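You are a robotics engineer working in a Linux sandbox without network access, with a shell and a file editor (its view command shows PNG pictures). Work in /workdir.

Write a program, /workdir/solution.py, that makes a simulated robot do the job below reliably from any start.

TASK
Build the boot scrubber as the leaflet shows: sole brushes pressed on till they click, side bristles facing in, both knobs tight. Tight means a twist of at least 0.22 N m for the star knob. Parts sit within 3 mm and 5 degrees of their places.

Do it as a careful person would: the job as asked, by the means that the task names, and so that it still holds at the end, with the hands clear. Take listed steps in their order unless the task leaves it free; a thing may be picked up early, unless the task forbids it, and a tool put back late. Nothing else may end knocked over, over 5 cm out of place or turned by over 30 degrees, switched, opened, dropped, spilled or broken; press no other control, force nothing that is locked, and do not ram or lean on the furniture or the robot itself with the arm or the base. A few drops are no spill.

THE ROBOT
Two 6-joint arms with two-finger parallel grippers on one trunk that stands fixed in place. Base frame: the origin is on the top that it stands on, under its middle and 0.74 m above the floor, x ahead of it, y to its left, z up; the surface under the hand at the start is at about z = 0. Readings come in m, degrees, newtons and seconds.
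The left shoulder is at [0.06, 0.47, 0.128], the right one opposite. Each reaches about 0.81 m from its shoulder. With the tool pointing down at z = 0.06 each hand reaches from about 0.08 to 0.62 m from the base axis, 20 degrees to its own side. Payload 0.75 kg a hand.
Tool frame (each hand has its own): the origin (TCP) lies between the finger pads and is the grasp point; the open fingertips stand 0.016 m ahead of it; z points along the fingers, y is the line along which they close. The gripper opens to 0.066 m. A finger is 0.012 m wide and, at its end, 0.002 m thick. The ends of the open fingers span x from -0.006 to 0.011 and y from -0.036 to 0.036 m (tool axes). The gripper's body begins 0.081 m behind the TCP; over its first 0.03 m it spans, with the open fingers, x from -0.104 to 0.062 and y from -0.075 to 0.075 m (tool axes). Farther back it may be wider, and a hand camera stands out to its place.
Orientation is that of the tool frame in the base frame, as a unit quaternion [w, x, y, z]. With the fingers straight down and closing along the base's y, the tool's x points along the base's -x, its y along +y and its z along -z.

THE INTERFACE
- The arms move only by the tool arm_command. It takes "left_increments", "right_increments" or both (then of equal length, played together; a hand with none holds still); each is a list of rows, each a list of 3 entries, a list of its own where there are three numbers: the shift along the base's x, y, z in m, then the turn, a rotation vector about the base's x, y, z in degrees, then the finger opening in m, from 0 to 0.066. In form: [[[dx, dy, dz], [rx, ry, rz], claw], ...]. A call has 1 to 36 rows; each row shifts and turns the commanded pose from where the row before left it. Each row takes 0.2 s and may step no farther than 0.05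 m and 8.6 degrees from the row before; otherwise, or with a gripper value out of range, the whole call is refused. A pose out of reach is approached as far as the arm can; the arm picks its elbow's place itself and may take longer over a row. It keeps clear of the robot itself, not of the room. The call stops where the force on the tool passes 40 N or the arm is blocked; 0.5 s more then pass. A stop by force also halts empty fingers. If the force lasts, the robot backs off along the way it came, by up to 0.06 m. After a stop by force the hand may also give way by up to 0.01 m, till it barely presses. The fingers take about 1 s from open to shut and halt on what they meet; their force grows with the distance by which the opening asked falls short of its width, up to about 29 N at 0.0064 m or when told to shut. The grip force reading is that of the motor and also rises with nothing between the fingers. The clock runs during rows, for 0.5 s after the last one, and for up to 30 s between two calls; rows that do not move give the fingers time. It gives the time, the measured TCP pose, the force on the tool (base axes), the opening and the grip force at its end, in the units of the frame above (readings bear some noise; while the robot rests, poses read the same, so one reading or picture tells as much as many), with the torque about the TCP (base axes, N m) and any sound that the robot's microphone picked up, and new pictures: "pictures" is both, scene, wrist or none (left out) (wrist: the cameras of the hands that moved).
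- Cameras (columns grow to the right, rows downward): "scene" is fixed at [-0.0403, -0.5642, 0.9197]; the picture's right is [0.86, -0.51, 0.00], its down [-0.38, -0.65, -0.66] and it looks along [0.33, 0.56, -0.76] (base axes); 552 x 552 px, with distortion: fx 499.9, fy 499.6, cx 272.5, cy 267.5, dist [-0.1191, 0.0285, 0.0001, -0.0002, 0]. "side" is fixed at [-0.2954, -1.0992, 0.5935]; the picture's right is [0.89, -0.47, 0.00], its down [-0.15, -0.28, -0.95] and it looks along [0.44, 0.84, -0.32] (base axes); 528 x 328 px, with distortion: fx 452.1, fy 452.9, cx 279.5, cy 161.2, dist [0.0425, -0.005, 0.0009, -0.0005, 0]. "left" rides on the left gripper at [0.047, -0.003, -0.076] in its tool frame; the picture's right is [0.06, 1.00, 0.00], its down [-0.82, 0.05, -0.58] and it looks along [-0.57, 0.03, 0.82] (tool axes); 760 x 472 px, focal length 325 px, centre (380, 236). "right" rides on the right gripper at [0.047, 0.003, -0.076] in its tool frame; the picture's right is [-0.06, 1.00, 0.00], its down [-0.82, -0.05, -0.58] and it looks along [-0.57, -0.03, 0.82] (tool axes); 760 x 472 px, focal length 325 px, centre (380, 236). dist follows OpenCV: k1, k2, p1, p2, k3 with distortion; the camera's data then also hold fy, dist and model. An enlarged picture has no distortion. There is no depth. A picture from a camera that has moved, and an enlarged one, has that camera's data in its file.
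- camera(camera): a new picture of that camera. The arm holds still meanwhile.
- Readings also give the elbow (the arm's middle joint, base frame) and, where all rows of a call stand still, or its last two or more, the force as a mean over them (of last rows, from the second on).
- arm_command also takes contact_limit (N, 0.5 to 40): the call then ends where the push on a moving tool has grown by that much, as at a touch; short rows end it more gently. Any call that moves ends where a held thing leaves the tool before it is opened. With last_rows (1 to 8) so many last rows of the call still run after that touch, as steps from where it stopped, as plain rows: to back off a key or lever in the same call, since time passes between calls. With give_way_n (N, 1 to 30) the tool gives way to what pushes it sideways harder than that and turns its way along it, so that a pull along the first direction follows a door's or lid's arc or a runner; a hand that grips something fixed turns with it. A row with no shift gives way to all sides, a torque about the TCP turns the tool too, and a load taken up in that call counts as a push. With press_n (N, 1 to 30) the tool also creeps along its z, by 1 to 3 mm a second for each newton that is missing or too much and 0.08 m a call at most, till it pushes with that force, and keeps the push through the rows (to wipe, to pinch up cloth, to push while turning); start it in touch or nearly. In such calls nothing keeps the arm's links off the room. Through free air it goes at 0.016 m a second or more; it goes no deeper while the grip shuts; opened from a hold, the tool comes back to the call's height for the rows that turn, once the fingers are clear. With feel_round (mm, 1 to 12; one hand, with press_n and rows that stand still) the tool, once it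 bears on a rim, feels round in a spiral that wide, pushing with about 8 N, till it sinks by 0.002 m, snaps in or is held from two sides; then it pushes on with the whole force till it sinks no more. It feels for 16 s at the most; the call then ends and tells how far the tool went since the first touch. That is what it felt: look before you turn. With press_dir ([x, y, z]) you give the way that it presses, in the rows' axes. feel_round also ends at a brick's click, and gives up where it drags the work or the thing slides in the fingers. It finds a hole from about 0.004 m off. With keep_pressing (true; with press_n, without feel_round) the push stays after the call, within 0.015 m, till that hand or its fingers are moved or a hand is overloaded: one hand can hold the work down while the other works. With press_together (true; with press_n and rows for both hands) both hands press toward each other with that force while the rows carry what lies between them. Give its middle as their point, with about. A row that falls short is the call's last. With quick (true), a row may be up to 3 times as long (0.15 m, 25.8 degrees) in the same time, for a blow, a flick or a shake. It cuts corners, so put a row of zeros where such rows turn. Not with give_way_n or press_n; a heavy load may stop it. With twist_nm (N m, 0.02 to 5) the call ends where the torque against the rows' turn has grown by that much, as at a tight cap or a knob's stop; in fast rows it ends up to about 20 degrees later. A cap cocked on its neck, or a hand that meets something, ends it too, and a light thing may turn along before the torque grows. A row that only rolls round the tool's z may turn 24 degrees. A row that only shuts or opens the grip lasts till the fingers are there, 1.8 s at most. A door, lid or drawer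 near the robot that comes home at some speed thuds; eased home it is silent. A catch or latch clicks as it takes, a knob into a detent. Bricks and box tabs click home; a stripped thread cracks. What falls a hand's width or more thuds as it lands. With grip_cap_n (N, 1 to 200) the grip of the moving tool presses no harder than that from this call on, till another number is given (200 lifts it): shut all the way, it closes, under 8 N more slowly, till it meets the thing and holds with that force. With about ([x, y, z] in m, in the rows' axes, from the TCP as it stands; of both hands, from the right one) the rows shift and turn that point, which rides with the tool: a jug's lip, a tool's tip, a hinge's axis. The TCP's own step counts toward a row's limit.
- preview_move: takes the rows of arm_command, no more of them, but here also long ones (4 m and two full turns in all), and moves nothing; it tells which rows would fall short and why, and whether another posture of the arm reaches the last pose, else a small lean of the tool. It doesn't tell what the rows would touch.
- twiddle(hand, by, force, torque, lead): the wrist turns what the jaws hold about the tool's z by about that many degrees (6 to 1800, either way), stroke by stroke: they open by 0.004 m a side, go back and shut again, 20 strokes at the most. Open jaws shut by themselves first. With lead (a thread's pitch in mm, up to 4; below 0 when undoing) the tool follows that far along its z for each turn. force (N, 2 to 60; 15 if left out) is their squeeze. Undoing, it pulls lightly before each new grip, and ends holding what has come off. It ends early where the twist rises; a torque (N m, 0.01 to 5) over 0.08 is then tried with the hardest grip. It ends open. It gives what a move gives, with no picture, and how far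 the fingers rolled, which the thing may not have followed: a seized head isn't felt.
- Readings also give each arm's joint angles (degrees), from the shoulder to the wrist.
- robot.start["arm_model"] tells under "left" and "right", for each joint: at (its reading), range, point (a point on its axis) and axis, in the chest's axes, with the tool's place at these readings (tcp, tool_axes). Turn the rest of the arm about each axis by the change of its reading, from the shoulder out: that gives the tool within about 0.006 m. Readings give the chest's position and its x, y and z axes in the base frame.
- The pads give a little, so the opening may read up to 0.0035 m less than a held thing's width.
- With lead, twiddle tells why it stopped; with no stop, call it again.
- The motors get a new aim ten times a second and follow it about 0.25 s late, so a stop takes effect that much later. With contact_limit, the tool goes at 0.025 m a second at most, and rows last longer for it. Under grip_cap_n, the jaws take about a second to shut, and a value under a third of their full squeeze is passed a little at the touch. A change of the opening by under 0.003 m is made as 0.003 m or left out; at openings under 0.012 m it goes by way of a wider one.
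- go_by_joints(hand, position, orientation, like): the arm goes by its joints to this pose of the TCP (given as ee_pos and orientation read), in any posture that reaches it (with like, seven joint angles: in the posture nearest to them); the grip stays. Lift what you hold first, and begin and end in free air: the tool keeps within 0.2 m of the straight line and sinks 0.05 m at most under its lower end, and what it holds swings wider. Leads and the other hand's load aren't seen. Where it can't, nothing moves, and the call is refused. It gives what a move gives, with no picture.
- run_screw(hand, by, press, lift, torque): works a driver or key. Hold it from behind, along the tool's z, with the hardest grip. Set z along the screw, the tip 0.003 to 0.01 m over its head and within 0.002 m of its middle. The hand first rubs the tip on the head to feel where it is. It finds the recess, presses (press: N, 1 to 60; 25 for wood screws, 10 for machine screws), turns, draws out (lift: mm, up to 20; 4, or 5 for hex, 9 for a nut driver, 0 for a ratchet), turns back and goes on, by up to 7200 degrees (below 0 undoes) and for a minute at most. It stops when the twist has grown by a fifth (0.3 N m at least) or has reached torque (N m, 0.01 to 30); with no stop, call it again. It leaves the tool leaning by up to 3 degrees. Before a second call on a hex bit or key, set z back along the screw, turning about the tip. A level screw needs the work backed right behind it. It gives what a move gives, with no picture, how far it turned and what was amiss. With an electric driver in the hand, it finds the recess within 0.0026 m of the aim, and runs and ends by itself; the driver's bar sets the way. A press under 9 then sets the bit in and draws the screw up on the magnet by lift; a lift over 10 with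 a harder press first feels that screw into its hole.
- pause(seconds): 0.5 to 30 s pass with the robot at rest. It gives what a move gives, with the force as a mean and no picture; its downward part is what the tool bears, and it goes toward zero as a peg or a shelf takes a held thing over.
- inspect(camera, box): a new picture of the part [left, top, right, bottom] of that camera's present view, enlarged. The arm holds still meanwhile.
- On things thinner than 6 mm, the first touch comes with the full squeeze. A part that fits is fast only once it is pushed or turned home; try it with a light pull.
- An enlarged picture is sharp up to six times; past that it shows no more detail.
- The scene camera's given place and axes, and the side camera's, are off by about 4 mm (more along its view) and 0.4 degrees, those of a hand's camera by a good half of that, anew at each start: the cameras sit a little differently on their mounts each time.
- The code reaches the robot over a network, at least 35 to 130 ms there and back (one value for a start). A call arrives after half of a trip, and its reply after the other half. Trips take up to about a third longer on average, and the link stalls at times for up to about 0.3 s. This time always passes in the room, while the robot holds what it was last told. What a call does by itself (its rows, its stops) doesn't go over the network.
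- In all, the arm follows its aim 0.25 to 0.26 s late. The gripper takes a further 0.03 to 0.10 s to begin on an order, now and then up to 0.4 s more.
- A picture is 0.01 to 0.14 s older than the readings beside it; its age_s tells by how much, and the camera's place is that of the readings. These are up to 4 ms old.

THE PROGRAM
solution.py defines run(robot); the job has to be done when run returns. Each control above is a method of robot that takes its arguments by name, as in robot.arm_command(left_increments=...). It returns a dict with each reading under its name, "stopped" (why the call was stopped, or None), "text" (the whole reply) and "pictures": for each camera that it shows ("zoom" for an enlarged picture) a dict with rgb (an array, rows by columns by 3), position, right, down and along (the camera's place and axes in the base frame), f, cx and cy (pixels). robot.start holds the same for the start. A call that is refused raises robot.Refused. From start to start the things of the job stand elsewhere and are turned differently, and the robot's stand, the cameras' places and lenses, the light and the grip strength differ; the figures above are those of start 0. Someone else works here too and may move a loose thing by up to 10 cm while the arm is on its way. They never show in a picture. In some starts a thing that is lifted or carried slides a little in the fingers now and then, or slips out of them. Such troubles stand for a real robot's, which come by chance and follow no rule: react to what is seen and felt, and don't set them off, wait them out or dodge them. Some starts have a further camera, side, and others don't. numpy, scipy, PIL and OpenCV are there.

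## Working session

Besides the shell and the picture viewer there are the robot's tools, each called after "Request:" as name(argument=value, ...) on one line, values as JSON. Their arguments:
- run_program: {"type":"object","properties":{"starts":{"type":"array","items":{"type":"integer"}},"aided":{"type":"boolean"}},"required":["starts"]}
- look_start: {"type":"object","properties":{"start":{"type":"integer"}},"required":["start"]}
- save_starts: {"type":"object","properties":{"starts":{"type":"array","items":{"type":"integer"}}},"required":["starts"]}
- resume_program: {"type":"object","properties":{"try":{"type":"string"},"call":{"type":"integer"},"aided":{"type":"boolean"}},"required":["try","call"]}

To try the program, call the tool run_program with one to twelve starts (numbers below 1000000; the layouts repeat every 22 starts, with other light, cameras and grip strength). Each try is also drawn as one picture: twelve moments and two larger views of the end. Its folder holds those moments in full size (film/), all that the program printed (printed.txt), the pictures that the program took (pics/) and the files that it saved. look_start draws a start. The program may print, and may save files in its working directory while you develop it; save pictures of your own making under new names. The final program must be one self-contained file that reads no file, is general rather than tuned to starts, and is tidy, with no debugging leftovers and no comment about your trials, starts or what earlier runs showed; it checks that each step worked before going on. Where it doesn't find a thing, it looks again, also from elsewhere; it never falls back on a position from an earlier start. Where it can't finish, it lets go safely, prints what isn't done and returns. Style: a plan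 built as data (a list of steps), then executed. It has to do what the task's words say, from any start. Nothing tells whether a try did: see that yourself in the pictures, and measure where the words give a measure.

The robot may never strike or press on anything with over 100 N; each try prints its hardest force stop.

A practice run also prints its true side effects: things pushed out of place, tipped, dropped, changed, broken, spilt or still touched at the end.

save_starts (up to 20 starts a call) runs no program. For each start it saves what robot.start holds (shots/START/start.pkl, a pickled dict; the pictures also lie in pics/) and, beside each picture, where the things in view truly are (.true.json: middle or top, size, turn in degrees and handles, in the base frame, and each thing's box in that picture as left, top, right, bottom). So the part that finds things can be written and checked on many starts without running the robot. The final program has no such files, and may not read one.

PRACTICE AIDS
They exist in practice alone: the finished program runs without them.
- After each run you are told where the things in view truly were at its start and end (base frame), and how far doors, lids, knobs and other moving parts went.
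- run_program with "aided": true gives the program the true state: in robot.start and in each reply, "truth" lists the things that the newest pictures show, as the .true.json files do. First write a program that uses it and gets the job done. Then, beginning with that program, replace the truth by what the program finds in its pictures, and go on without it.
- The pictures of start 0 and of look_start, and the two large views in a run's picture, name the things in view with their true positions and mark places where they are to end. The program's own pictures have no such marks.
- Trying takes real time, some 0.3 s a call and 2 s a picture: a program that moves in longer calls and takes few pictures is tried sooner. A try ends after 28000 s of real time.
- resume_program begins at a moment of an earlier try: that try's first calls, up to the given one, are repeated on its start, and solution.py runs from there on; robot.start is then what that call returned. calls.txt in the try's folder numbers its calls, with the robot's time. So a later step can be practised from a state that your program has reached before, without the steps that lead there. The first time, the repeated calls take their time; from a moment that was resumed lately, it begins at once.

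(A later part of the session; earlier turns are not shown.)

View /workdir/runs/033_start39/x.png

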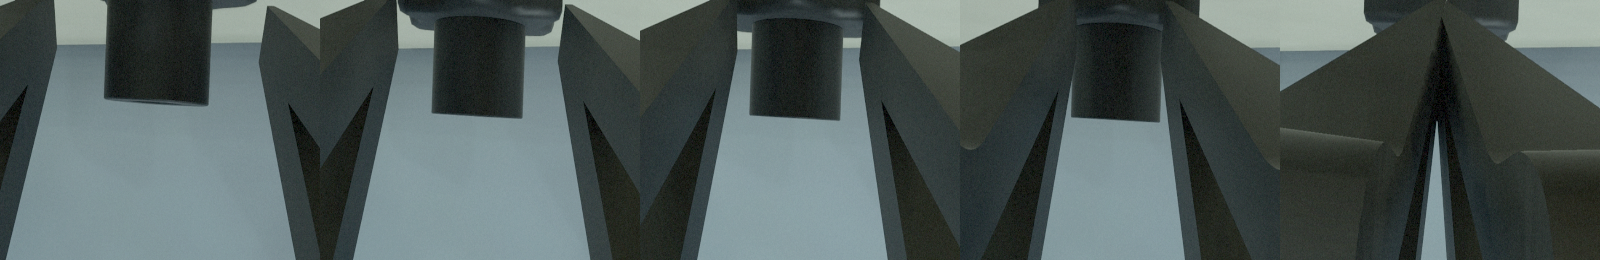

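```bash
cd /workdir; wc src/*.py; cat src/a_geom.py src/c_parts.py
```

```text
   66   191  1586 src/a_geom.py
  383  2836 21970 src/b_vision.py
  148  1301  8991 src/c_parts.py
   74   562  4201 src/d_kin.py
  229  1285 11195 src/e_arm.py
  311  1933 17059 src/f_bench.py
  302  2053 18105 src/g_work.py
  293  1566 14348 src/h_job.py
 1806 11727 97455 total
import copy
import functools
import itertools

import cv2
import numpy as np
from scipy.optimize import least_squares
from scipy.sparse.csgraph import dijkstra
from scipy.spatial.transform import Rotation

MM = 0.001
X, Y, Z = np.eye(3)


# ---------------------------------------------------------------- poses (4 x 4 matrices)

def pose(position=(0, 0, 0), rotation=None):
    out = np.eye(4)
    out[:3, 3] = position
    if rotation is not None:
        out[:3, :3] = rotation
    return out


def shift(x=0.0, y=0.0, z=0.0):
    return pose((x, y, z))


def turn(axis, degrees):
    return pose(rotation=cv2.Rodrigues(np.asarray(axis, float) * np.radians(degrees))[0])


def inv(t):
    return pose(-t[:3, :3].T @ t[:3, 3], t[:3, :3].T)


def carry(t, points):
    return np.asarray(points) @ t[:3, :3].T + t[:3, 3]


def unit(v):
    return v / (np.linalg.norm(v, axis=-1, keepdims=True) + 1e-12)


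def rotvec(rotation):
    return Rotation.from_matrix(rotation).as_rotvec()


def nudged(t, step):
    """The pose shifted by step[:3] and turned about its own origin by step[3:], in the outer axes."""
    return pose(t[:3, 3] + step[:3], cv2.Rodrigues(np.array(step[3:6], float))[0] @ t[:3, :3])


def offset(a, b):
    """The step that takes pose b to pose a."""
    return np.r_[a[:3, 3] - b[:3, 3], rotvec(a[:3, :3] @ b[:3, :3].T)]


def apart(a, b):
    """Distance in m and angle in degrees between two poses."""
    step = offset(a, b)
    return np.linalg.norm(step[:3]), np.degrees(np.linalg.norm(step[3:]))


def heading(v):
    return np.degrees(np.arctan2(v[1], v[0]))


# ---------------------------------------------------------------- the kit, in mm

PLATE_TOP, PIN_TOP, POST_TOP, PEDESTAL_TOP, STUD_TOP = 8.0, 20.0, 42.5, 60.0, 122.2
ROW_Y, PIN_GAP, STUD_X, SLOT_Y = 18.0, 50.0, 100.0, -88.0
SOLE_TOP, SIDE_HALF, KNOB_TOP, BAR_TOP, BOARD_TOP = 45.0, 25.0, 29.0, 60.0, 8.0
DOWN = turn(Y, 180)


def at(x=0.0, y=0.0, z=0.0):
    return shift(x * MM, y * MM, z * MM)


def frame_shape():
    solids = [block((-129.7, 129.7), (-104.8, 104.8), (2.5, PLATE_TOP), GREEN)]
    for s in (-1, 1):
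        solids += [block((s * 89.7, s * 111.4), (ROW_Y - 29.7, ROW_Y + 29.7), (PLATE_TOP, PEDESTAL_TOP), GREEN),
                   block((s * 111.4, s * 116.3), (ROW_Y - 29.7, ROW_Y + 29.7), (PLATE_TOP, 76.5), GREEN),
                   block((s * 80.3, s * 97.7), (SLOT_Y - 8.8, SLOT_Y - 3.15), (PLATE_TOP, POST_TOP), GREEN),
                   block((s * 80.3, s * 97.7), (SLOT_Y + 3.15, SLOT_Y + 8.8), (PLATE_TOP, POST_TOP), GREEN),
                   block((s * 91.2, s * 97.7), (SLOT_Y - 3.15, SLOT_Y + 3.15), (PLATE_TOP, POST_TOP), GREEN),
                   rod(s * STUD_X, ROW_Y, 4, (PEDESTAL_TOP, STUD_TOP - 1.5), STEEL),
                   rod(s * STUD_X, ROW_Y, 4, (STUD_TOP - 1.5, STUD_TOP), STEEL, taper=0.7)]
        solids += [rod(x, ROW_Y + s * PIN_GAP, 3.6, (PIN_TOP - 2, PIN_TOP), STEEL, taper=0.7, ragged=0.4)
                   for x in (-PIN_GAP, 0, PIN_GAP)]
    return Shape(solids)


def sole_shape(paint):
    """The back lies on z = 0, the bristles point up, y runs along it."""
    return Shape([block((-17, 17), (-75, 75), (0, 18), WOOD),
                  block((-13.5, 13.5), (-71.5, 71.5), (18, SOLE_TOP), paint, top=((-14.7, 14.7), (-72, 72)), ragged=0.8)])


def side_shape():
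    """The hole runs along z, the bristles point along x."""
    return Shape([block((-11, 11), (-75, 75), (-SIDE_HALF, SIDE_HALF), WOOD),
                  block((11, 42), (-72.3, 72.3), (-21.7, 21.7), BLUE, ragged=0.8),
                  rod(0, 0, 4.5, (-SIDE_HALF - 0.3, SIDE_HALF + 0.3), HOLE)])


def knob_shape():
    """The hub stands on z = 0, a lobe points along x."""
    lobe = np.array([(12.8, -7.4), (19.7, -2.1), (19.7, 2.1), (12.8, 7.4)])
    lobes = [lobe @ turn(Z, 60 * k)[:2, :2].T for k in range(6)]
    star = [Solid(outline, outline, (17, KNOB_TOP - 0.5), PLASTIC) for outline in [[lobe[0] for lobe in lobes], *lobes]]
    return Shape([rod(0, 0, 10.5, (0, 17), PLASTIC), *star, rod(0, 0, 4.2, (-0.4, 0), HOLE)], 1.5)


def bar_solids(z):
    return [block((-90, 90), (-2.4, 2.4), (z, z + BAR_TOP - 0.3), GLOSS),
            block((-90, 90), (-2.4, 2.4), (z + BAR_TOP - 0.3, z + BAR_TOP), SHINE)]


def grip(centre, closing, approach, depth):
    """The tool's pose with its pads on either side of a point, its fingertips that far past the point."""
    y, z = np.array(closing, float), np.array(approach, float)
    return pose(np.array(centre) * MM, np.c_[np.cross(y, z), y, z]) @ at(z=depth - 16)


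def grips_across(centre, closing, approach, width, depth, offsets, pitches, cost=0.0):
    """Grips along a long thing, both ways round; each is (tool pose, width, cost)."""
    along = np.cross(closing, approach)
    return [(grip(centre + along * aside, np.multiply(closing, flip), turn(closing, pitch)[:3, :3] @ approach, depth),
             width * MM, cost + abs(aside) / 20 + abs(pitch) / 15)
            for aside in offsets for pitch in pitches for flip in (1, -1)]


def leaning_grips(centre, closing, approach, width):
    """Grips across a long thing with the hand leaning to one side, the fingertips level with the centre on average."""
    slants = [(turn(np.cross(closing, approach), lean)[:3, :3], 3 + abs(lean) / 10) for lean in (-20, 20, -30, 30)]
    return [g for slant, cost in slants
            for g in grips_across(centre, slant @ closing, slant @ approach, width + 3, 0, (0, -15, 15), (0, -15, 15), cost)]


def knob_grips(azimuths, pitches, height, depth, width, cost):
    """Grips with the fingers closing level, in these directions, and the hand slanting to either side."""
    return [(grip((0, 0, height), way, turn(way, s * pitch)[:3, :3] @ -Z, depth), width * MM, cost)
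            for azimuth in azimuths for way in [turn(Z, azimuth)[:3, 0]] for pitch in pitches for s in ((-1, 1) if pitch else (1,))]


class Kind:
    """What a sort of thing looks like, how it can lie, and how it can be held.

    rests: the ways it lies by itself, each with the turn about the upright after which it looks the same.
    twins: the turns that leave it as it is.
    fitting: the grips that suit fitting it; turning: other grips; leaning: grips that get it away from a wall.
    stages: the ways to set it down that lead on to fitting it, the best first.
    """

    def __init__(self, name, shape, paint, key, rests, twins=(), fitting=(), turning=(), stages=(), leaning=(), halo=0.025, back_off=50):
        self.name, self.shape, self.paint, self.halo = name, shape, paint, halo
        self.key, self.back_off = np.array(key) * MM, at(z=-back_off)
        self.rests = [(self.lying(rotation), period) for rotation, period in rests]
        self.twins, self.fitting, self.grips = [np.eye(4), *twins], list(fitting), [*fitting, *turning]
        self.stages, self.leaning = [[self.lying(rotation) for rotation in stage] for stage in stages], list(leaning)

    def doubt(self, place, height=4.0):
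        """How far it may be from a pose at rest, in mm and degrees, along the axes that it has in that rest."""
        if not self.fitting:
            return (8, 8, 1), (0.5, 0.5, 6)
        bristles_up = self.key[2] > 0.03 and place[2, 2] > 0.9
        return (6, 6, height), (height / 4, 0.1, 6) if bristles_up else (height, height, 6)

    def settled(self, place):
        """The pose that it tips into when let go at this one."""
        up = max((rest[2, :3] @ twin[:3, :3] for rest, _ in self.rests for twin in self.twins), key=lambda up: up @ place[2, :3])
        corners = carry(place, self.shape.corners)
        pivot, axis = corners[corners[:, 2].argmin()], np.cross(place[:3, :3] @ up, Z)
        return pose(pivot) @ turn(unit(axis), np.degrees(np.arcsin(np.linalg.norm(axis)))) @ pose(-pivot) @ place

    def lying(self, rotation):
        """The pose in which it rests on z = 0 with its key point over the origin."""
        x, y, _ = carry(rotation, self.key)
        return shift(-x, -y, -carry(rotation, self.shape.corners)[:, 2].min()) @ rotation


def sole_kind(name, paint):
    offsets, pitches = (0, -12, 12, -24, 24, -36, 36), (0, -12, 12, -24, 24)
    turning = [g for s in (-1, 1) for g in grips_across((s * 9, 0, 22.5), Z, -s * X, 45, 7, offsets[:5], pitches)]
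    return Kind(name, sole_shape(paint), paint, (0, 0, 32), [(np.eye(4), 180), (turn(Y, 92), 360)], [turn(Z, 180)],
                grips_across((0, 0, SOLE_TOP - 11), X, -Z, 32, 11, offsets, pitches), turning,
                [[np.eye(4)], [turn(Y, 32), turn(Y, -32)]],
                leaning_grips((0, 0, 22), X, -Z, 34) + [g for s in (-1, 1) for g in leaning_grips((0, 0, 22.5), Z, s * X, 45)])


FRAME = Kind("frame", frame_shape(), GREEN, (0, 0, 0), [(np.eye(4), 360)], halo=None)
YELLOW_SOLE, BLACK_SOLE = sole_kind("yellow sole brush", YELLOW), sole_kind("black sole brush", BLACK)
SIDE_BRUSH = Kind(
    "side brush", side_shape(), BLUE, (27, 0, 0), [(np.eye(4), 360), (turn(Y, -90), 180)], [turn(X, 180)],
    [g for s in (-1, 1) for g in grips_across((16, 0, s * 13), X, -s * Z, 54, 11, (0, -15, 15), (0, -12, 12, -24, 24, -34, 34))],
    grips_across((0, 0, 0), Z, -X, 50, -16, (0, -15, 15), (0, -15, 15)), [[np.eye(4), turn(X, 180)]],
    leaning_grips((14, 0, 0), Z, -X, 50) + [g for s in (-1, 1) for g in leaning_grips((16, 0, s * 5), X, -s * Z, 54)])
VALLEYS, LOBES, SLANTS = np.arange(30, 360, 60), np.arange(0, 360, 60), (25, 35, 45, 55)
KNOB = Kind(
    "star knob", knob_shape(), PLASTIC, (0, 0, 20), [(np.eye(4), 60), (turn(X, 180), 60), (turn(X, 66), 360)],
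    [turn(Z, lobe) for lobe in LOBES[1:]], knob_grips(VALLEYS, (0,), 23, 9, 36, 0),
    knob_grips(VALLEYS, SLANTS, 23, 7, 36, 0.5) + knob_grips(LOBES, SLANTS, 23, 7, 40, 1) + knob_grips([*VALLEYS, *LOBES], (125, 135), 5, 4, 21, 1),
    [[np.eye(4)], [turn(X, 80) @ turn(Z, 30 * k) for k in range(12)]],
    knob_grips([*(VALLEYS + 10), *(VALLEYS - 10), *(LOBES + 10), *(LOBES - 10)], SLANTS, 23, 5, 38, 2), back_off=36)
BAR = Kind("mud bar", Shape(bar_solids(0)), SHINE, (0, 0, 30),
           [(turn(X, 90), 180)], [turn(Z, 180)], grips_across((0, 0, BAR_TOP - 14), Y, -Z, 5, 14, (0, -15, 15), (0, -12, 12)))
HOLDER = Kind("bar holder", Shape([block((-70, 70), (s * 2.8, s * 18), (0, 22), WOOD) for s in (-1, 1)]), WOOD, (0, 10, 22),
              [(np.eye(4), 360)])
HELD_BAR = Kind("mud bar in its holder", Shape(HOLDER.shape.solids + bar_solids(8)),
                WOOD, (0, 10, 22), [(np.eye(4), 360)])
BOARD = Kind("board", Shape([block((-85, 85), (-120, 120), (0, BOARD_TOP), WOOD)]), WOOD, (0, 0, 0), [(np.eye(4), 180)], halo=0.2)
```

```bash
cd /workdir; cat src/h_job.py; cat tmp/stub_full.py; cat tmp/mk.sh; cat tmp/ed.py
```

```text
# ---------------------------------------------------------------- fitting the parts

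EASY_PUSH, TIGHT_ENOUGH, STROKE, KNOB_OPENING = 5, 0.38, 240, 0.054


class Fitter(Handler):
    """Brings each part to its seat on the frame and makes it fast."""

    def __init__(self, robot):
        super().__init__(robot)
        self.placed, self.last_move = {}, None

    def fetch(self, thing, seat, step):
        """Picks a part up in a grip that suits its seat, setting it down on the way as often as that takes."""
        for _ in range(5):
            self.examine(thing)
            goals = [(self.frame.place @ seat @ twin, 0) for twin in thing.kind.twins]
            move = self.plan(thing, thing.place, thing.kind.fitting, goals, step.rise * MM)
            if move:
                self.take(thing, move)
                return move
            move = self.plan_stage(thing, goals, step.rise * MM)
            if not move:
                break
            self.take(thing, move)
            self.set_down(move)
        raise Setback(f"there is no way to get hold of the {thing.kind.name}")

    # ---- ways of joining; tool is the pose of the tool that seats the held part

    @staticmethod
    def height(arm, tool):
        return offset(arm.tool, tool)[2] / MM

    def engage(self, arm, tool, meet):
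        """Whether the held part could be started on its pins, stud or slots, which it meets so many mm above its seat."""
        arm.close_in(tool, -Z, meet + np.array([18, 10, 4]))
        note("over", e6(arm.tool, tool))  #D
        arm.close_in(tool, -Z, (meet - 7,), free=False)
        note("lower", meet - 7, e6(arm.tool, tool), arm.force, arm.opening)  #D
        if self.height(arm, tool) > meet - 3.5:
            arm.press(7, [STILL] * 3, feel_round=4)
            note("felt", e6(arm.tool, tool), arm.force, arm.opening)  #D
        return self.height(arm, tool) < meet - 3.5 and np.linalg.norm(offset(arm.tool, tool)[:2]) < 0.006

    def clicked(self):
        """How many more things were heard to click home, and not to come off again, than there are sole brushes fitted."""
        return self.left.clicks + self.right.clicks - len(self.soles())

    def click_home(self, arm, tool):
        if self.height(arm, tool) > 2:
            arm.close_in(tool, -Z, (0,), free=False)
        for force in (16, 30, 30, 30):
            if self.clicked() < 1:
                arm.press(force, give_way_n=2)
                note("press", force, e6(arm.tool, tool), arm.force, arm.clicks)  #D
        clicked = self.clicked() > 0
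        arm.press(EASY_PUSH, give_way_n=2)
        note("eased", e6(arm.tool, tool), arm.force, arm.clicks)  #D
        return clicked

    def press_again(self):
        """Presses the sole brushes home with shut fingers, the latest first, if one was heard to come off."""
        for sole, arm in itertools.product(reversed(self.soles()), self.arms.values()):
            tools = (sole.place @ twin @ grip((0, 0, SOLE_TOP), X, -Z, 0) for twin in sole.kind.twins)
            tool = first(tool for tool in tools if self.stance(arm, tool, sole, 0) is not None)
            if self.clicked() < 0 and tool is not None:
                self.make_room(arm)
                self.travel(arm, arm.reach(raised(tool, 0.04)), 0)
                arm.close_in(tool, -Z, (20, 8, -2), free=False)
                for force in (16, 30, 30):
                    if self.clicked() < 0:
                        arm.press(force, give_way_n=2)
                        note("again", force, e6(arm.tool, tool), arm.force, arm.clicks)  #D
                arm.go(raised(tool, 0.04), 0.008, free=False)
                self.park(arm)
        if self.clicked() < 0:
            raise Setback("a sole brush has come off")

    def slide_home(self, arm, tool):
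        """Pushes the part down gently, rocking it about the upright where it sticks."""
        heights = [self.height(arm, tool)]
        for force, rock in ((6, 0), (6, 0), (8, 0.7), (8, 1.3), (12, 1.3)):
            rows = [np.r_[0, 0, 0, np.radians(rock * way) * Z] for way in (1, 1, 1, -1, -1, -1, -1, -1, -1, 1, 1, 1)]
            arm.press(force, rows + [STILL] * 6, give_way_n=2)
            heights.append(self.height(arm, tool))
            note("slid", force, rock, e6(arm.tool, tool), arm.force, arm.opening)  #D
            if heights[-1] < 2.5 and heights[-2] - heights[-1] < 0.5:
                break
        arm.press(1, give_way_n=1)
        note("eased", e6(arm.tool, tool), arm.force)  #D
        return heights[-1] < 3.5

    def roll_range(self, arm, knob):
        """How far the wrist may be wound back and forth from where it is, as two of its readings."""
        ends = []
        for way in (-10, 10):
            end = arm.wound
            while abs(end + way) < 168 and self.clearance(
                    arm, arm.joints + ROLL * (end + way - arm.wound) * arm.linkage.mirror, KNOB_OPENING, (knob,)) > 0.006:
                end += way
            ends.append(end)
        return ends

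    def start_thread(self, arm, tool):
        room = self.roll_range(arm, arm.load[0])[1] - arm.wound
        arm.roll(min(room, STROKE), twist_nm=0.15)
        note("started", room, e6(arm.tool, tool), arm.force, arm.twist)  #D
        arm.press(1, give_way_n=1)
        return True

    def regrip(self, move, posture, degrees):
        """Lets go of the knob, winds the wrist back by whole lobes, and grips it again."""
        arm, middle = move.arm, move.arm.linkage.tool(posture)
        arm.centre_on(posture)
        arm.fingers(KNOB_OPENING)
        for swings in ((-degrees,), (60, -60), (60, -60)):
            for swing in swings:
                arm.roll(swing)
            arm.lag = np.where(ROLL, arm.lag, arm.lag + 0.8 * (arm.aim - arm.q - arm.lag))
            note("back", e6(arm.tool, middle)[:3])  #D
            if apart(arm.tool, middle)[0] < 0.0035:
                break
            arm.centre_on(posture)
        arm.fingers(0)
        self.check_grip(move)

    def tighten(self, knob):
        """Turns a knob stroke by stroke till it meets its seat, and on in small steps till the twist is enough."""
        move = self.plan(knob, knob.place, KNOB.fitting, [(knob.place, 0)], 0, lift=0)
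        if not move:
            raise Setback("there is no way to get hold of the star knob")
        arm = move.arm
        self.grasp(knob, move)
        self.check_grip(move)
        keep(self, arm=arm.side)  #D
        middle, (least, most), idle = knob.place @ move.grip, self.roll_range(arm, knob), []
        middle[2, 3] = (self.frame.place @ STUD_ENDS[0] @ move.grip)[2, 3] + 0.002
        posture = arm.linkage.joints(middle, arm.joints)
        note("range", least, most, arm.wound)  #D
        for _ in range(int(3600 / np.clip(most - least - 60, 60, STROKE))):
            met = arm.roll(min(most - arm.wound, STROKE), twist_nm=0.12)["stopped"]
            note("stroke", arm.wound, e6(arm.tool, middle)[:3], arm.force, arm.twist, arm.opening, met and met[:30])  #D
            if not met:
                idle.append(arm.twist)
            enough = TIGHT_ENOUGH + np.clip(np.median(idle or [0.05]), 0, 0.15)
            for _ in range(12 if met else 0):
                if arm.twist < enough and arm.wound < most:
                    arm.roll(3)
                    note("nip", arm.wound, arm.twist)  #D
            if arm.twist >= enough:
                arm.fingers(KNOB_OPENING)
                arm.go(arm.tool @ KNOB.back_off, 0.01)
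                knob.place = pose(knob.place[:3, 3], (arm.tool @ inv(move.grip))[:3, :3])
                return
            self.regrip(move, posture, min(STROKE, (arm.wound - least) // 60 * 60))
        raise Setback("the star knob didn't get tight")

    # ---- steps

    def put_on(self, step):
        """Fetches a part, joins it to a free seat and lets go of it."""
        self.take_stock(self.overview())
        seats = [seat for seat in step.seats if all(apart(seat, part.seat)[0] > 0.02 for part in self.placed.values())]
        seat = max(seats, key=lambda seat: np.linalg.norm((self.frame.place @ seat)[:3, 3] - self.right.linkage.shoulder))
        spot = (self.frame.place @ seat)[:2, 3]

        def rank(part):
            if part.place is None:
                return 3 * part.tries + 2
            return -99 if np.linalg.norm(part.place[:2, 3] - spot) < 0.015 else 3 * part.tries - part.place[2, 2]

        thing = min((part for part in self.parts if part.kind is step.kind and not part.fitted), key=rank)
        thing.tries += 1
        move = self.fetch(thing, seat, step)
        seat = min((seat @ twin for twin in thing.kind.twins), key=lambda seat: apart(self.frame.place @ seat, move.target)[1])
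        keep(self, seat=seat, step=PLAN.index(step))  #D
        self.join(move, seat, step)

    def join(self, move, seat, step):
        arm, thing = move.arm, move.arm.load[0]
        for _ in range(5):
            try:
                tool = self.line_up(move, seat, step.rise * MM)
                if self.engage(arm, tool, step.meet) and step.join(self, arm, tool):
                    self.placed[step], thing.seat = thing, seat
                    return self.let_go(move)
            except Setback as trouble:
                note("trouble", trouble)  #D
                if thing.fitted:
                    raise
            self.check_grip(move)
            sunk = (self.frame.place @ seat)[2, 3] + (step.meet + 12) * MM - (arm.tool @ arm.load[1])[2, 3]
            arm.go(raised(arm.tool, max(sunk, 0)), 0.008)
        raise Setback(f"the {thing.kind.name} wouldn't go on")

    def check_seat(self, step, highest):
        """Looks whether a step's part sits in its place, so many mm above it at the most; if not, it counts as loose."""
        thing, arm = self.placed[step], self.last_move.arm
        seat = min(step.seats, key=lambda seat: apart(seat, thing.seat)[0])
        thing.place = self.frame.place @ thing.seat if thing.place is None else thing.place
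        thing.views = self.look_round(thing, arm, 50)
        self.park(arm)
        frame, part = self.measure(thing, thing.place, thing.views, ((2, 2, 4), (2, 2, 10 if thing.kind is KNOB else 2)), self.frame.place)
        found = inv(frame.place) @ part.place
        miss = min((offset(found, seat @ twin) for twin in thing.kind.twins), key=lambda miss: np.linalg.norm(miss[3:]))
        askew = np.degrees(np.linalg.norm(miss[3:5 if thing.kind is KNOB else 6]))
        note("SEAT", thing.kind.name, part.quality, miss * np.repeat([1000, 57.3], 3))  #D
        thing.place, thing.seat = self.frame.place @ found, found
        if part.quality < 0.25 or np.linalg.norm(miss[:2]) > 0.004 or miss[2] > highest * MM or askew > 5 + highest / 2:
            del self.placed[step]
            thing.seat = None
            raise Setback(f"the {thing.kind.name} isn't in its place")

    def carry_out(self, step):
        self.check_frame()
        if step not in self.placed:
            self.put_on(step)
        if step.kind is KNOB:
            self.check_seat(step, 10)
            self.tighten(self.placed[step])
        if step.join is Fitter.click_home:
            self.press_again()
        self.check_seat(step, 4)

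    def recover(self):
        """Puts back what is still held, and gets the hands clear."""
        for arm in self.arms.values():
            if arm.load:
                move = self.last_move
                try:
                    self.check_grip(move)
                    move.target, move.leaving = move.source, move.taking
                    self.set_down(move)
                except Setback:
                    if arm.load:
                        arm.load[0].place, arm.load = None, None
            if apart(arm.tool, PARKED[arm.side])[0] > 0.03:
                arm.fingers(max(arm.claw, arm.opening + 0.012))
                backs = (arm.linkage.joints(arm.tool @ shift(z=-back), arm.joints) for back in (0.05, 0.025, 0))
                arm.follow(arm.sweep(arm.joints, first(backs)))
                self.park(arm)

    def persist(self, action, *arguments):
        """Whether an action could be brought off within a few tries."""
        for self.setbacks in range(5):
            try:
                action(*arguments)
                return True
            except (Setback, self.robot.Refused) as trouble:
                note("SETBACK", trouble)  #D
                print("Setback:", trouble)
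            try:
                self.recover()
            except (Setback, self.robot.Refused) as trouble:
                note("SETBACK in recover", trouble)  #D
                print("Setback:", trouble)
        return False


# ---------------------------------------------------------------- the plan

class Step:
    """One part to fit. meet: its height over its seat, in mm, where it first touches; rise: where it is lined up."""

    def __init__(self, what, kind, seats, join, meet, rise):
        self.what, self.kind, self.seats, self.join, self.meet, self.rise = what, kind, seats, join, meet, rise


OUTER_PINS = [at(s * PIN_GAP, ROW_Y, PLATE_TOP) for s in (-1, 1)]
FACING_IN = [at(s * STUD_X, ROW_Y, PEDESTAL_TOP + SIDE_HALF) @ turn(Z, 90 + 90 * s) for s in (-1, 1)]
STUD_ENDS = [at(s * STUD_X, ROW_Y, PEDESTAL_TOP + 2 * SIDE_HALF) for s in (-1, 1)]
PLAN = [
    Step("yellow sole brush on the middle pins", YELLOW_SOLE, [at(0, ROW_Y, PLATE_TOP)], Fitter.click_home, 12, 63),
    Step("first black sole brush on outer pins", BLACK_SOLE, OUTER_PINS, Fitter.click_home, 12, 63),
    Step("second black sole brush on outer pins", BLACK_SOLE, OUTER_PINS, Fitter.click_home, 12, 63),
    Step("mud bar in its slots", BAR, [at(0, SLOT_Y, PLATE_TOP)], Fitter.slide_home, 34.5, 60),
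    Step("first side brush on its stud", SIDE_BRUSH, FACING_IN, Fitter.slide_home, 62.2, 88),
    Step("second side brush on its stud", SIDE_BRUSH, FACING_IN, Fitter.slide_home, 62.2, 88),
    Step("first star knob tight", KNOB, STUD_ENDS, Fitter.start_thread, 13, 36),
    Step("second star knob tight", KNOB, STUD_ENDS, Fitter.start_thread, 13, 36),
]


def run(robot):
    fitter, to_do = Fitter(robot), list(PLAN)
    if fitter.persist(fitter.get_bearings):
        while to_do and fitter.persist(fitter.carry_out, to_do[0]):
            print("Done:", to_do.pop(0).what)
    for step in to_do:
        print("Not done:", step.what)
import sys; sys.path.insert(0,'/workdir/tmp')
from dev import *
import lib
_co=Fitter.carry_out
def co(self,step):
    keep(self,step=PLAN.index(step)); _co(self,step)
Fitter.carry_out=co
def run(robot): guarded(lib.run,robot)
#!/bin/bash
# mk.sh dir call last [extra]
python - "$@" <<'P'
import sys
d,n,last=sys.argv[1:4]; e=sys.argv[4] if len(sys.argv)>4 else 'pass'
open('/workdir/solution.py','w').write(open('/workdir/tmp/stub_resume.py').read().replace('DIR',d).replace('CALL',n).replace('LAST',last).replace('EXTRA',e))
P
V='/workdir/src/b_vision.py'; P='/workdir/src/c_parts.py'; K='/workdir/src/d_kin.py'; A='/workdir/src/e_arm.py'; B='/workdir/src/f_bench.py'; W='/workdir/src/g_work.py'; J='/workdir/src/h_job.py'
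def sub(f,a,b):
    s=open(f).read(); assert s.count(a)==1,(f,a,s.count(a)); open(f,'w').write(s.replace(a,b))
def span(f,a,b,new):
    """replace from the start of a up to the start of b"""
    s=open(f).read(); assert s.count(a)==1,(f,a,s.count(a)); i=s.index(a); j=s.index(b,i+1) if b else len(s); open(f,'w').write(s[:i]+new+s[j:])
```

```bash
cd /workdir; cat src/d_kin.py src/e_arm.py
```

```text
# ---------------------------------------------------------------- the arms' kinematics

UPPER_ARM, FOREARM, HAND = np.array([0.06, 0.0, 0.3]), 0.3, 0.2
JOINT_LOW, JOINT_HIGH = np.array([-175, -104, 2, -175, -105, -175]), np.array([175, 70, 178, 175, 126, 175])


class Linkage:
    """Waist, shoulder, elbow, forearm roll, wrist pitch and wrist roll of one arm, in degrees."""

    def __init__(self, shoulder):
        self.shoulder = np.array(shoulder, float)
        self.mirror = -np.sign(shoulder[1])

    def links(self, q):
        """Poses of the upper arm, the forearm and the tool."""
        upper = pose(self.shoulder) @ turn(Z, self.mirror * q[0]) @ turn(Y, q[1])
        fore = upper @ pose(UPPER_ARM) @ turn(Y, q[2] - 90)
        wrist = fore @ shift(FOREARM) @ turn(X, self.mirror * q[3]) @ turn(Y, q[4])
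        return upper, fore, wrist @ shift(HAND) @ turn(X, self.mirror * q[5]) @ turn(Y, 90)

    def tool(self, q):
        return self.links(q)[2]

    def joints(self, tool, near=None):
        """The joint angles for a pose of the tool, nearest to those given; None where it is out of reach."""
        x, y, z = tool[:3, 3] - HAND * tool[:3, 2] - self.shoulder
        out, length = np.hypot(x, y), np.linalg.norm(UPPER_ARM)
        bend = (out ** 2 + z ** 2 - length ** 2 - FOREARM ** 2) / (2 * length * FOREARM)
        if abs(bend) > 1:
            return None
        bend, crank = np.arccos(bend), np.arctan2(UPPER_ARM[0], UPPER_ARM[2])
        lean = np.arctan2(out, z) - np.arctan2(FOREARM * np.sin(bend), length + FOREARM * np.cos(bend))
        q = np.degrees([self.mirror * np.arctan2(y, x), lean - crank, bend + crank])
        m = (turn(Z, self.mirror * q[0]) @ turn(Y, q[1] + q[2] - 90)).T[:3, :3] @ (tool @ turn(Y, -90))[:3, :3]
        options = []
        for s in (1, -1):
            wrist = np.degrees([self.mirror * np.arctan2(s * m[1, 0], -s * m[2, 0]), s * np.arccos(np.clip(m[0, 0], -1, 1)),
                                self.mirror * np.arctan2(s * m[0, 1], s * m[0, 2])])
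            options.append(np.r_[q, wrist])
        if near is None:
            return options[0]
        options = [near + (o - near + 180) % 360 - 180 for o in options]
        return min(options, key=lambda o: np.abs(o - near).sum())


# ---------------------------------------------------------------- the robot's body and the room, in mm

BASE = Shape([rod(0, 0, 105, (-128, -116)), rod(0, 0, 74, (-116, -49), taper=0.8), rod(0, 0, 55, (-49, 35))])
BASE_BERTH = Shape([rod(0, 0, 100, (-128, -49), sides=24), rod(0, 0, 55, (-49, 35))])
UPPER_LINK = Shape([block((-25, 25), (-32, 32), (0, 325)), block((25, 85), (-45, 45), (272, 325))], 8)
FORE_LINK = Shape([block((-20, 70), (-45, 45), (-25, 25)), block((70, 200), (-28, 28), (-25, 25)),
                   block((200, 325), (-36, 36), (-30, 30))], 8)
PALM = Shape([block((-25, 23), (-76, 76), (-96, -72)), block((-40, 20), (-32, 32), (-200, -84)),
              block((23, 62), (-11, 11), (-92, -70)),
              block((-116, -40), (-24, 24), (-134, -115)), block((-116, -55), (-24, 24), (-115, -96), top=((-110, -98), (-24, 24)))])
FINGER = Shape([block((-24, 22), (4.5, 28), (-72, -45), top=((-29, 28), (2.5, 27))),
                block((-29, 28), (2.5, 27), (-45, -25), top=((-20, 22), (1.5, 20))),
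                block((-20, 22), (1.5, 20), (-25, 0), top=((-7, 12), (0.3, 8))),
                block((-7, 12), (0.3, 8), (0, 16), top=((-4, 8), (0, 2.5)))], 2)
MIRROR = np.diag([1.0, -1.0, 1.0, 1.0])


def hand(tool, opening):
    return [(PALM, tool), (FINGER, tool @ shift(y=opening / 2)), (FINGER, tool @ MIRROR @ shift(y=opening / 2))]


TABLE = Shape([block((-400, 900), (-1000, 700), (-300, 0))])
WALL_AND_POLE = Shape([block((-400, 900), (586, 700), (-10, 900)), rod(0, 0, 55, (-10, 120)), block((-150, 30), (-35, 35), (120, 900))])
LEAFLET_AND_NEXT_WORKPLACE = Shape([block((528, 760), (-108, 328), (-10, 275), top=((705, 760), (-108, 328))),
                                    block((180, 760), (-900, -280), (-10, 90)), block((440, 760), (-900, -285), (90, 290))])
ROOM = [(shape, np.eye(4)) for shape in (LEAFLET_AND_NEXT_WORKPLACE, WALL_AND_POLE, TABLE)]
WORK_AREA = (0.08, 0.68), (-0.29, 0.575)


# ---------------------------------------------------------------- one arm

WIDE, STILL, ROLL = 0.066, np.zeros(6), np.eye(6)[5]
EASY_LOW, EASY_HIGH = np.array([-120, -75, 27, -115, 18, -168]), np.array([120, 66, 165, 115, 121, 168])
USUAL_PLAY = np.array([0.1, 0.8, 0.35, 0.1, 0.2, 0.1])


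class Setback(Exception):
    """A move or a check went wrong; the step may be tried afresh."""


def camera_pose(picture):
    axes = np.stack([picture["right"], picture["down"], picture["along"]], 1)
    return pose(picture["position"], Rotation.from_matrix(axes).as_matrix())


def between(a, b, share):
    return nudged(a, share * offset(b, a))


class Arm:
    """Moves one arm by its true pose: the readings are put right by the calibration, the joints' play is taken up."""

    def __init__(self, robot, side):
        self.robot, self.side = robot, side
        model = robot.start["arm_model"][side]
        self.linkage = Linkage(np.add(robot.start["chest position"], model["point"][1]))
        self.zeros, self.mount, self.clicks = np.zeros(6), np.eye(4), 0
        self.absorb(robot.start)
        self.claw, self.aim, self.lag, self.play = WIDE, self.q.copy(), np.zeros(6), USUAL_PLAY
        picture = robot.start["pictures"][side]
        self.lens, self.white = inv(self.reading) @ camera_pose(picture), table_colour(picture["rgb"])
        self.optics = picture
        self.sightings, self.load, self.in_step = [], None, False

    def absorb(self, reply):
        def read(name):
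            return reply[f"{self.side}_{name}"]
        w, x, y, z = read("orientation")
        self.reading = pose(read("ee_pos"), Rotation.from_quat([x, y, z, w]).as_matrix())
        self.q = np.delete(read("joint angles"), 2)
        exact = self.linkage.joints(self.reading, self.q)
        if exact is not None and np.abs(exact - self.q).max() < 0.5:
            self.q = exact
        self.opening, self.twist = read("opening"), -self.reading[:3, 2] @ read("moment")
        heard = str(reply.get("heard"))
        self.clicks += heard.count("snap") - heard.count("pop")
        self.force = np.array(read("ft_force"))  #D
        return reply

    def truly(self, q, reading, zeros=None):
        """The true pose of something on the hand, from its pose as read."""
        return self.linkage.tool(q + (self.zeros if zeros is None else zeros)) @ inv(self.linkage.tool(q)) @ reading

    @property
    def tool(self):
        return self.truly(self.q, self.reading)

    @property
    def joints(self):
        return self.q + self.zeros

    def body(self, q=None, opening=None):
        upper, fore, tool = self.linkage.links(self.joints if q is None else q)
        return [(BASE, pose(self.linkage.shoulder)), (UPPER_LINK, upper), (FORE_LINK, fore),
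                *hand(self.tool if q is None else tool, self.opening if opening is None else opening)]

    def reach(self, tool):
        """Joint angles for a pose, well inside the arm's range; None if there are none."""
        q = self.linkage.joints(tool)
        return q if q is not None and (q > EASY_LOW).all() and (q < EASY_HIGH).all() else None

    def allows(self, tool, opening):
        """Whether the robot, which keeps the hand well away from its own base, would take the tool to a pose."""
        offside = (self.linkage.shoulder - tool[:3, 3]) * (1, 1, 0)
        if np.linalg.norm(offside) > 0.2:
            return True
        aim = pose(0.002 * unit(offside)) @ self.linkage.tool(self.reach(tool) - self.zeros + self.lag)
        row = offset(aim, self.linkage.tool(self.aim))
        reply = self.robot.preview_move(**{f"{self.side}_increments": [[row[:3].tolist(), np.degrees(row[3:]).tolist(), opening]]})
        note("preview", tool, opening, reply["text"][-110:])  #D
        return "no clear posture" not in reply["text"]

    @staticmethod
    def strain(q):
        """How near a posture is to the ends of the arm's range: 0 for not at all."""
        return float((ramp(np.minimum(q - EASY_LOW, EASY_HIGH - q), 25, 0) ** 2).sum())

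    def line(self, target, pace):
        """Joint angles along the straight way to a pose, a row for each pace, slowing down at the end."""
        q, origin, way = self.joints, self.tool, []
        distance, angle = apart(target, origin)
        count = int(max(distance / pace, angle / min(6.0, pace * 400))) + 1
        for k in range(1, count + 1):
            q = self.linkage.joints(between(origin, target, np.sin(np.pi / 2 * k / count)), q)
            if q is None or (q < JOINT_LOW).any() or (q > JOINT_HIGH).any():
                raise Setback("a pose is out of reach")
            way.append(q)
        return way

    def sweep(self, start, end):
        """Joint angles evenly from one posture to another, slowing down at the end."""
        length = max(np.abs(end - start).max() / 7, apart(self.linkage.tool(start), self.linkage.tool(end))[0] / 0.04)
        return [start + (end - start) * np.sin(np.pi / 2 * share) for share in np.linspace(0, 1, int(1.4 * length) + 3)[1:]]

    def command(self, rows, **options):
        for start in range(0, len(rows), 36):
            part = [[row[:3].tolist(), np.degrees(row[3:]).tolist(), self.claw] for row in rows[start:start + 36]]
            reply = self.absorb(self.robot.arm_command(**{f"{self.side}_increments": part}, **options))
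            if "out of reach" in reply["text"]:
                reply["stopped"] = reply["stopped"] or "a pose is out of reach"
            if reply["stopped"] or "press_n" in options:
                self.aim, self.in_step = self.q + self.lag, False
            if reply["stopped"]:
                break
        return reply

    def get_in_step(self):
        """Sets the robot's commanded pose outright, in free air: after a stop or a press it is only roughly known."""
        if not self.in_step:
            aim = self.q + self.lag
            tool = self.linkage.tool(aim)
            try:
                self.absorb(self.robot.go_by_joints(hand=self.side, position=tool[:3, 3].tolist(), like=np.insert(aim, 2, 0).tolist(),
                                                    orientation=np.roll(Rotation.from_matrix(tool[:3, :3]).as_quat(), 1).tolist()))
                note("in step", aim - self.q)  #D
                self.aim, self.in_step = aim, True
            except self.robot.Refused:
                note("REFUSED in step")  #D
                pass

    def aim_at(self, aim):
        """The rows that take the joints' aim to a new one."""
        row = offset(self.linkage.tool(aim), self.linkage.tool(self.aim))
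        count = int(max(np.linalg.norm(row[:3]) / 0.049, np.degrees(np.linalg.norm(row[3:])) / 8.5)) + 1
        self.aim = aim
        return [row / count] * count

    def follow(self, way, free=True, **options):
        """Runs through true joint angles, one row each. Each joint is led by its lag, and by its play the way it turns.

        After a free move, one that touches nothing, the lag is learnt anew.
        """
        origin, last, rows, sense = self.q, self.q, [], np.zeros(6)
        for q in way:
            step = q - self.zeros - last
            step[np.abs(step) < np.where(step * sense > 0, 0, 0.06 + self.play / 5)] = 0
            last, sense = last + step, np.where(step == 0, sense, np.sign(step))
            slack = np.clip(self.aim - last - self.lag, -self.play, self.play)
            rows += self.aim_at(last + self.lag + np.where(sense == 0, slack, sense * self.play))
        reply = self.command(rows + [STILL] * 2, **options)
        if free and self.in_step:
            lead = self.aim - self.q
            lag = np.where(sense != 0, lead - sense * self.play, np.clip(self.lag, lead - self.play, lead + self.play))
            self.lag = self.lag + (lag - self.lag) * (0.9 if np.abs(last - origin).max() > 10 else 0.4)
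        return reply

    def measure_play(self):
        """Rocks all joints to and fro a little."""
        middle, leads = self.joints, []
        for side in (1, -1, 1):
            self.run(self.sweep(self.joints, middle + side * np.array([1.5, 1.5, -1.5, 2, 2, 2])))
            leads.append(self.aim - self.q)
        self.play = 0.3 * USUAL_PLAY + 0.3 * np.abs((leads[0] + leads[2]) / 2 - leads[1])
        self.lag = (leads[1] + leads[2]) / 2
        note("play", self.side, self.play, leads[0] - leads[2])  #D

    def run(self, way, **options):
        reply = self.follow(way, **options)
        if reply["stopped"]:
            raise Setback(f"the {self.side} arm was stopped: {reply['stopped']}")

    def go(self, target, pace=0.02, **options):
        self.run(self.line(target, pace), **options)

    def close_in(self, target, way, distances, **options):
        """Comes to a pose along a direction in stages, each of which makes up for the last one's miss."""
        for distance in distances:
            self.go(pose(-distance * MM * way) @ target, 0.005, **options)

    def relax(self):
        """Stops pressing on what the tool touches."""
        self.follow([self.joints], free=False)

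    def press(self, force, rows=(STILL,) * 10, **options):
        """Pushes straight down with this force."""
        return self.command(list(rows), press_n=force, press_dir=[0, 0, -1], **options)

    @property
    def wound(self):
        """The wrist's roll in degrees, rising the way that a screw is tightened."""
        return self.q[5] * self.linkage.mirror

    def roll(self, degrees, **options):
        """Turns the wrist alone, the way that a screw is tightened."""
        count = int(abs(degrees) / 8) + 1
        row = np.r_[0, 0, 0, self.linkage.tool(self.aim)[:3, 2] * np.radians(degrees / count)]
        self.aim = self.aim + ROLL * degrees * self.linkage.mirror
        return self.command([row] * count + [STILL] * 2, **options)

    def centre_on(self, q):
        """Aims all joints but the roll at a posture with no lead for their play, which a rolling wrist shakes out."""
        self.command(self.aim_at(np.where(ROLL, self.aim, q - self.zeros + self.lag)))

    def fingers(self, opening, **options):
        self.claw = float(np.clip(opening, 0, WIDE))
        return self.command([STILL] * 3, **options)


def calibrate(arms, landmark):
    """Solves for the arms' joint zeros and camera seats from their sightings of a landmark; gives its pose."""
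    landmark = shift(*landmark[:2, 3]) @ turn(Z, heading(landmark[:3, 0]))
    doubts = np.r_[spread((30, 30, 0.5), (0.1, 0.1, 5)), np.tile(np.r_[1.2, 0.6, 0.6, 3, 3, 3, spread(2.5, 0.25)], len(arms))]

    def misses(x):
        values, out = x * doubts, [x]
        place = nudged(landmark, values[:6])
        for arm, own in zip(arms, values[6:].reshape(-1, 12)):
            mount = nudged(np.eye(4), own[6:])
            out += [weight @ offset(arm.truly(q, camera, own[:6]) @ mount @ seen, place)
                    for q, camera, seen, weight in arm.sightings]
        return np.concatenate(out)

    values = least_squares(misses, np.zeros(len(doubts)), loss="soft_l1", f_scale=2.0, xtol=1e-4).x * doubts
    for arm, own in zip(arms, values[6:].reshape(-1, 12)):
        arm.zeros, arm.mount = own[:6], nudged(np.eye(4), own[6:])
    return nudged(landmark, values[:6])
```

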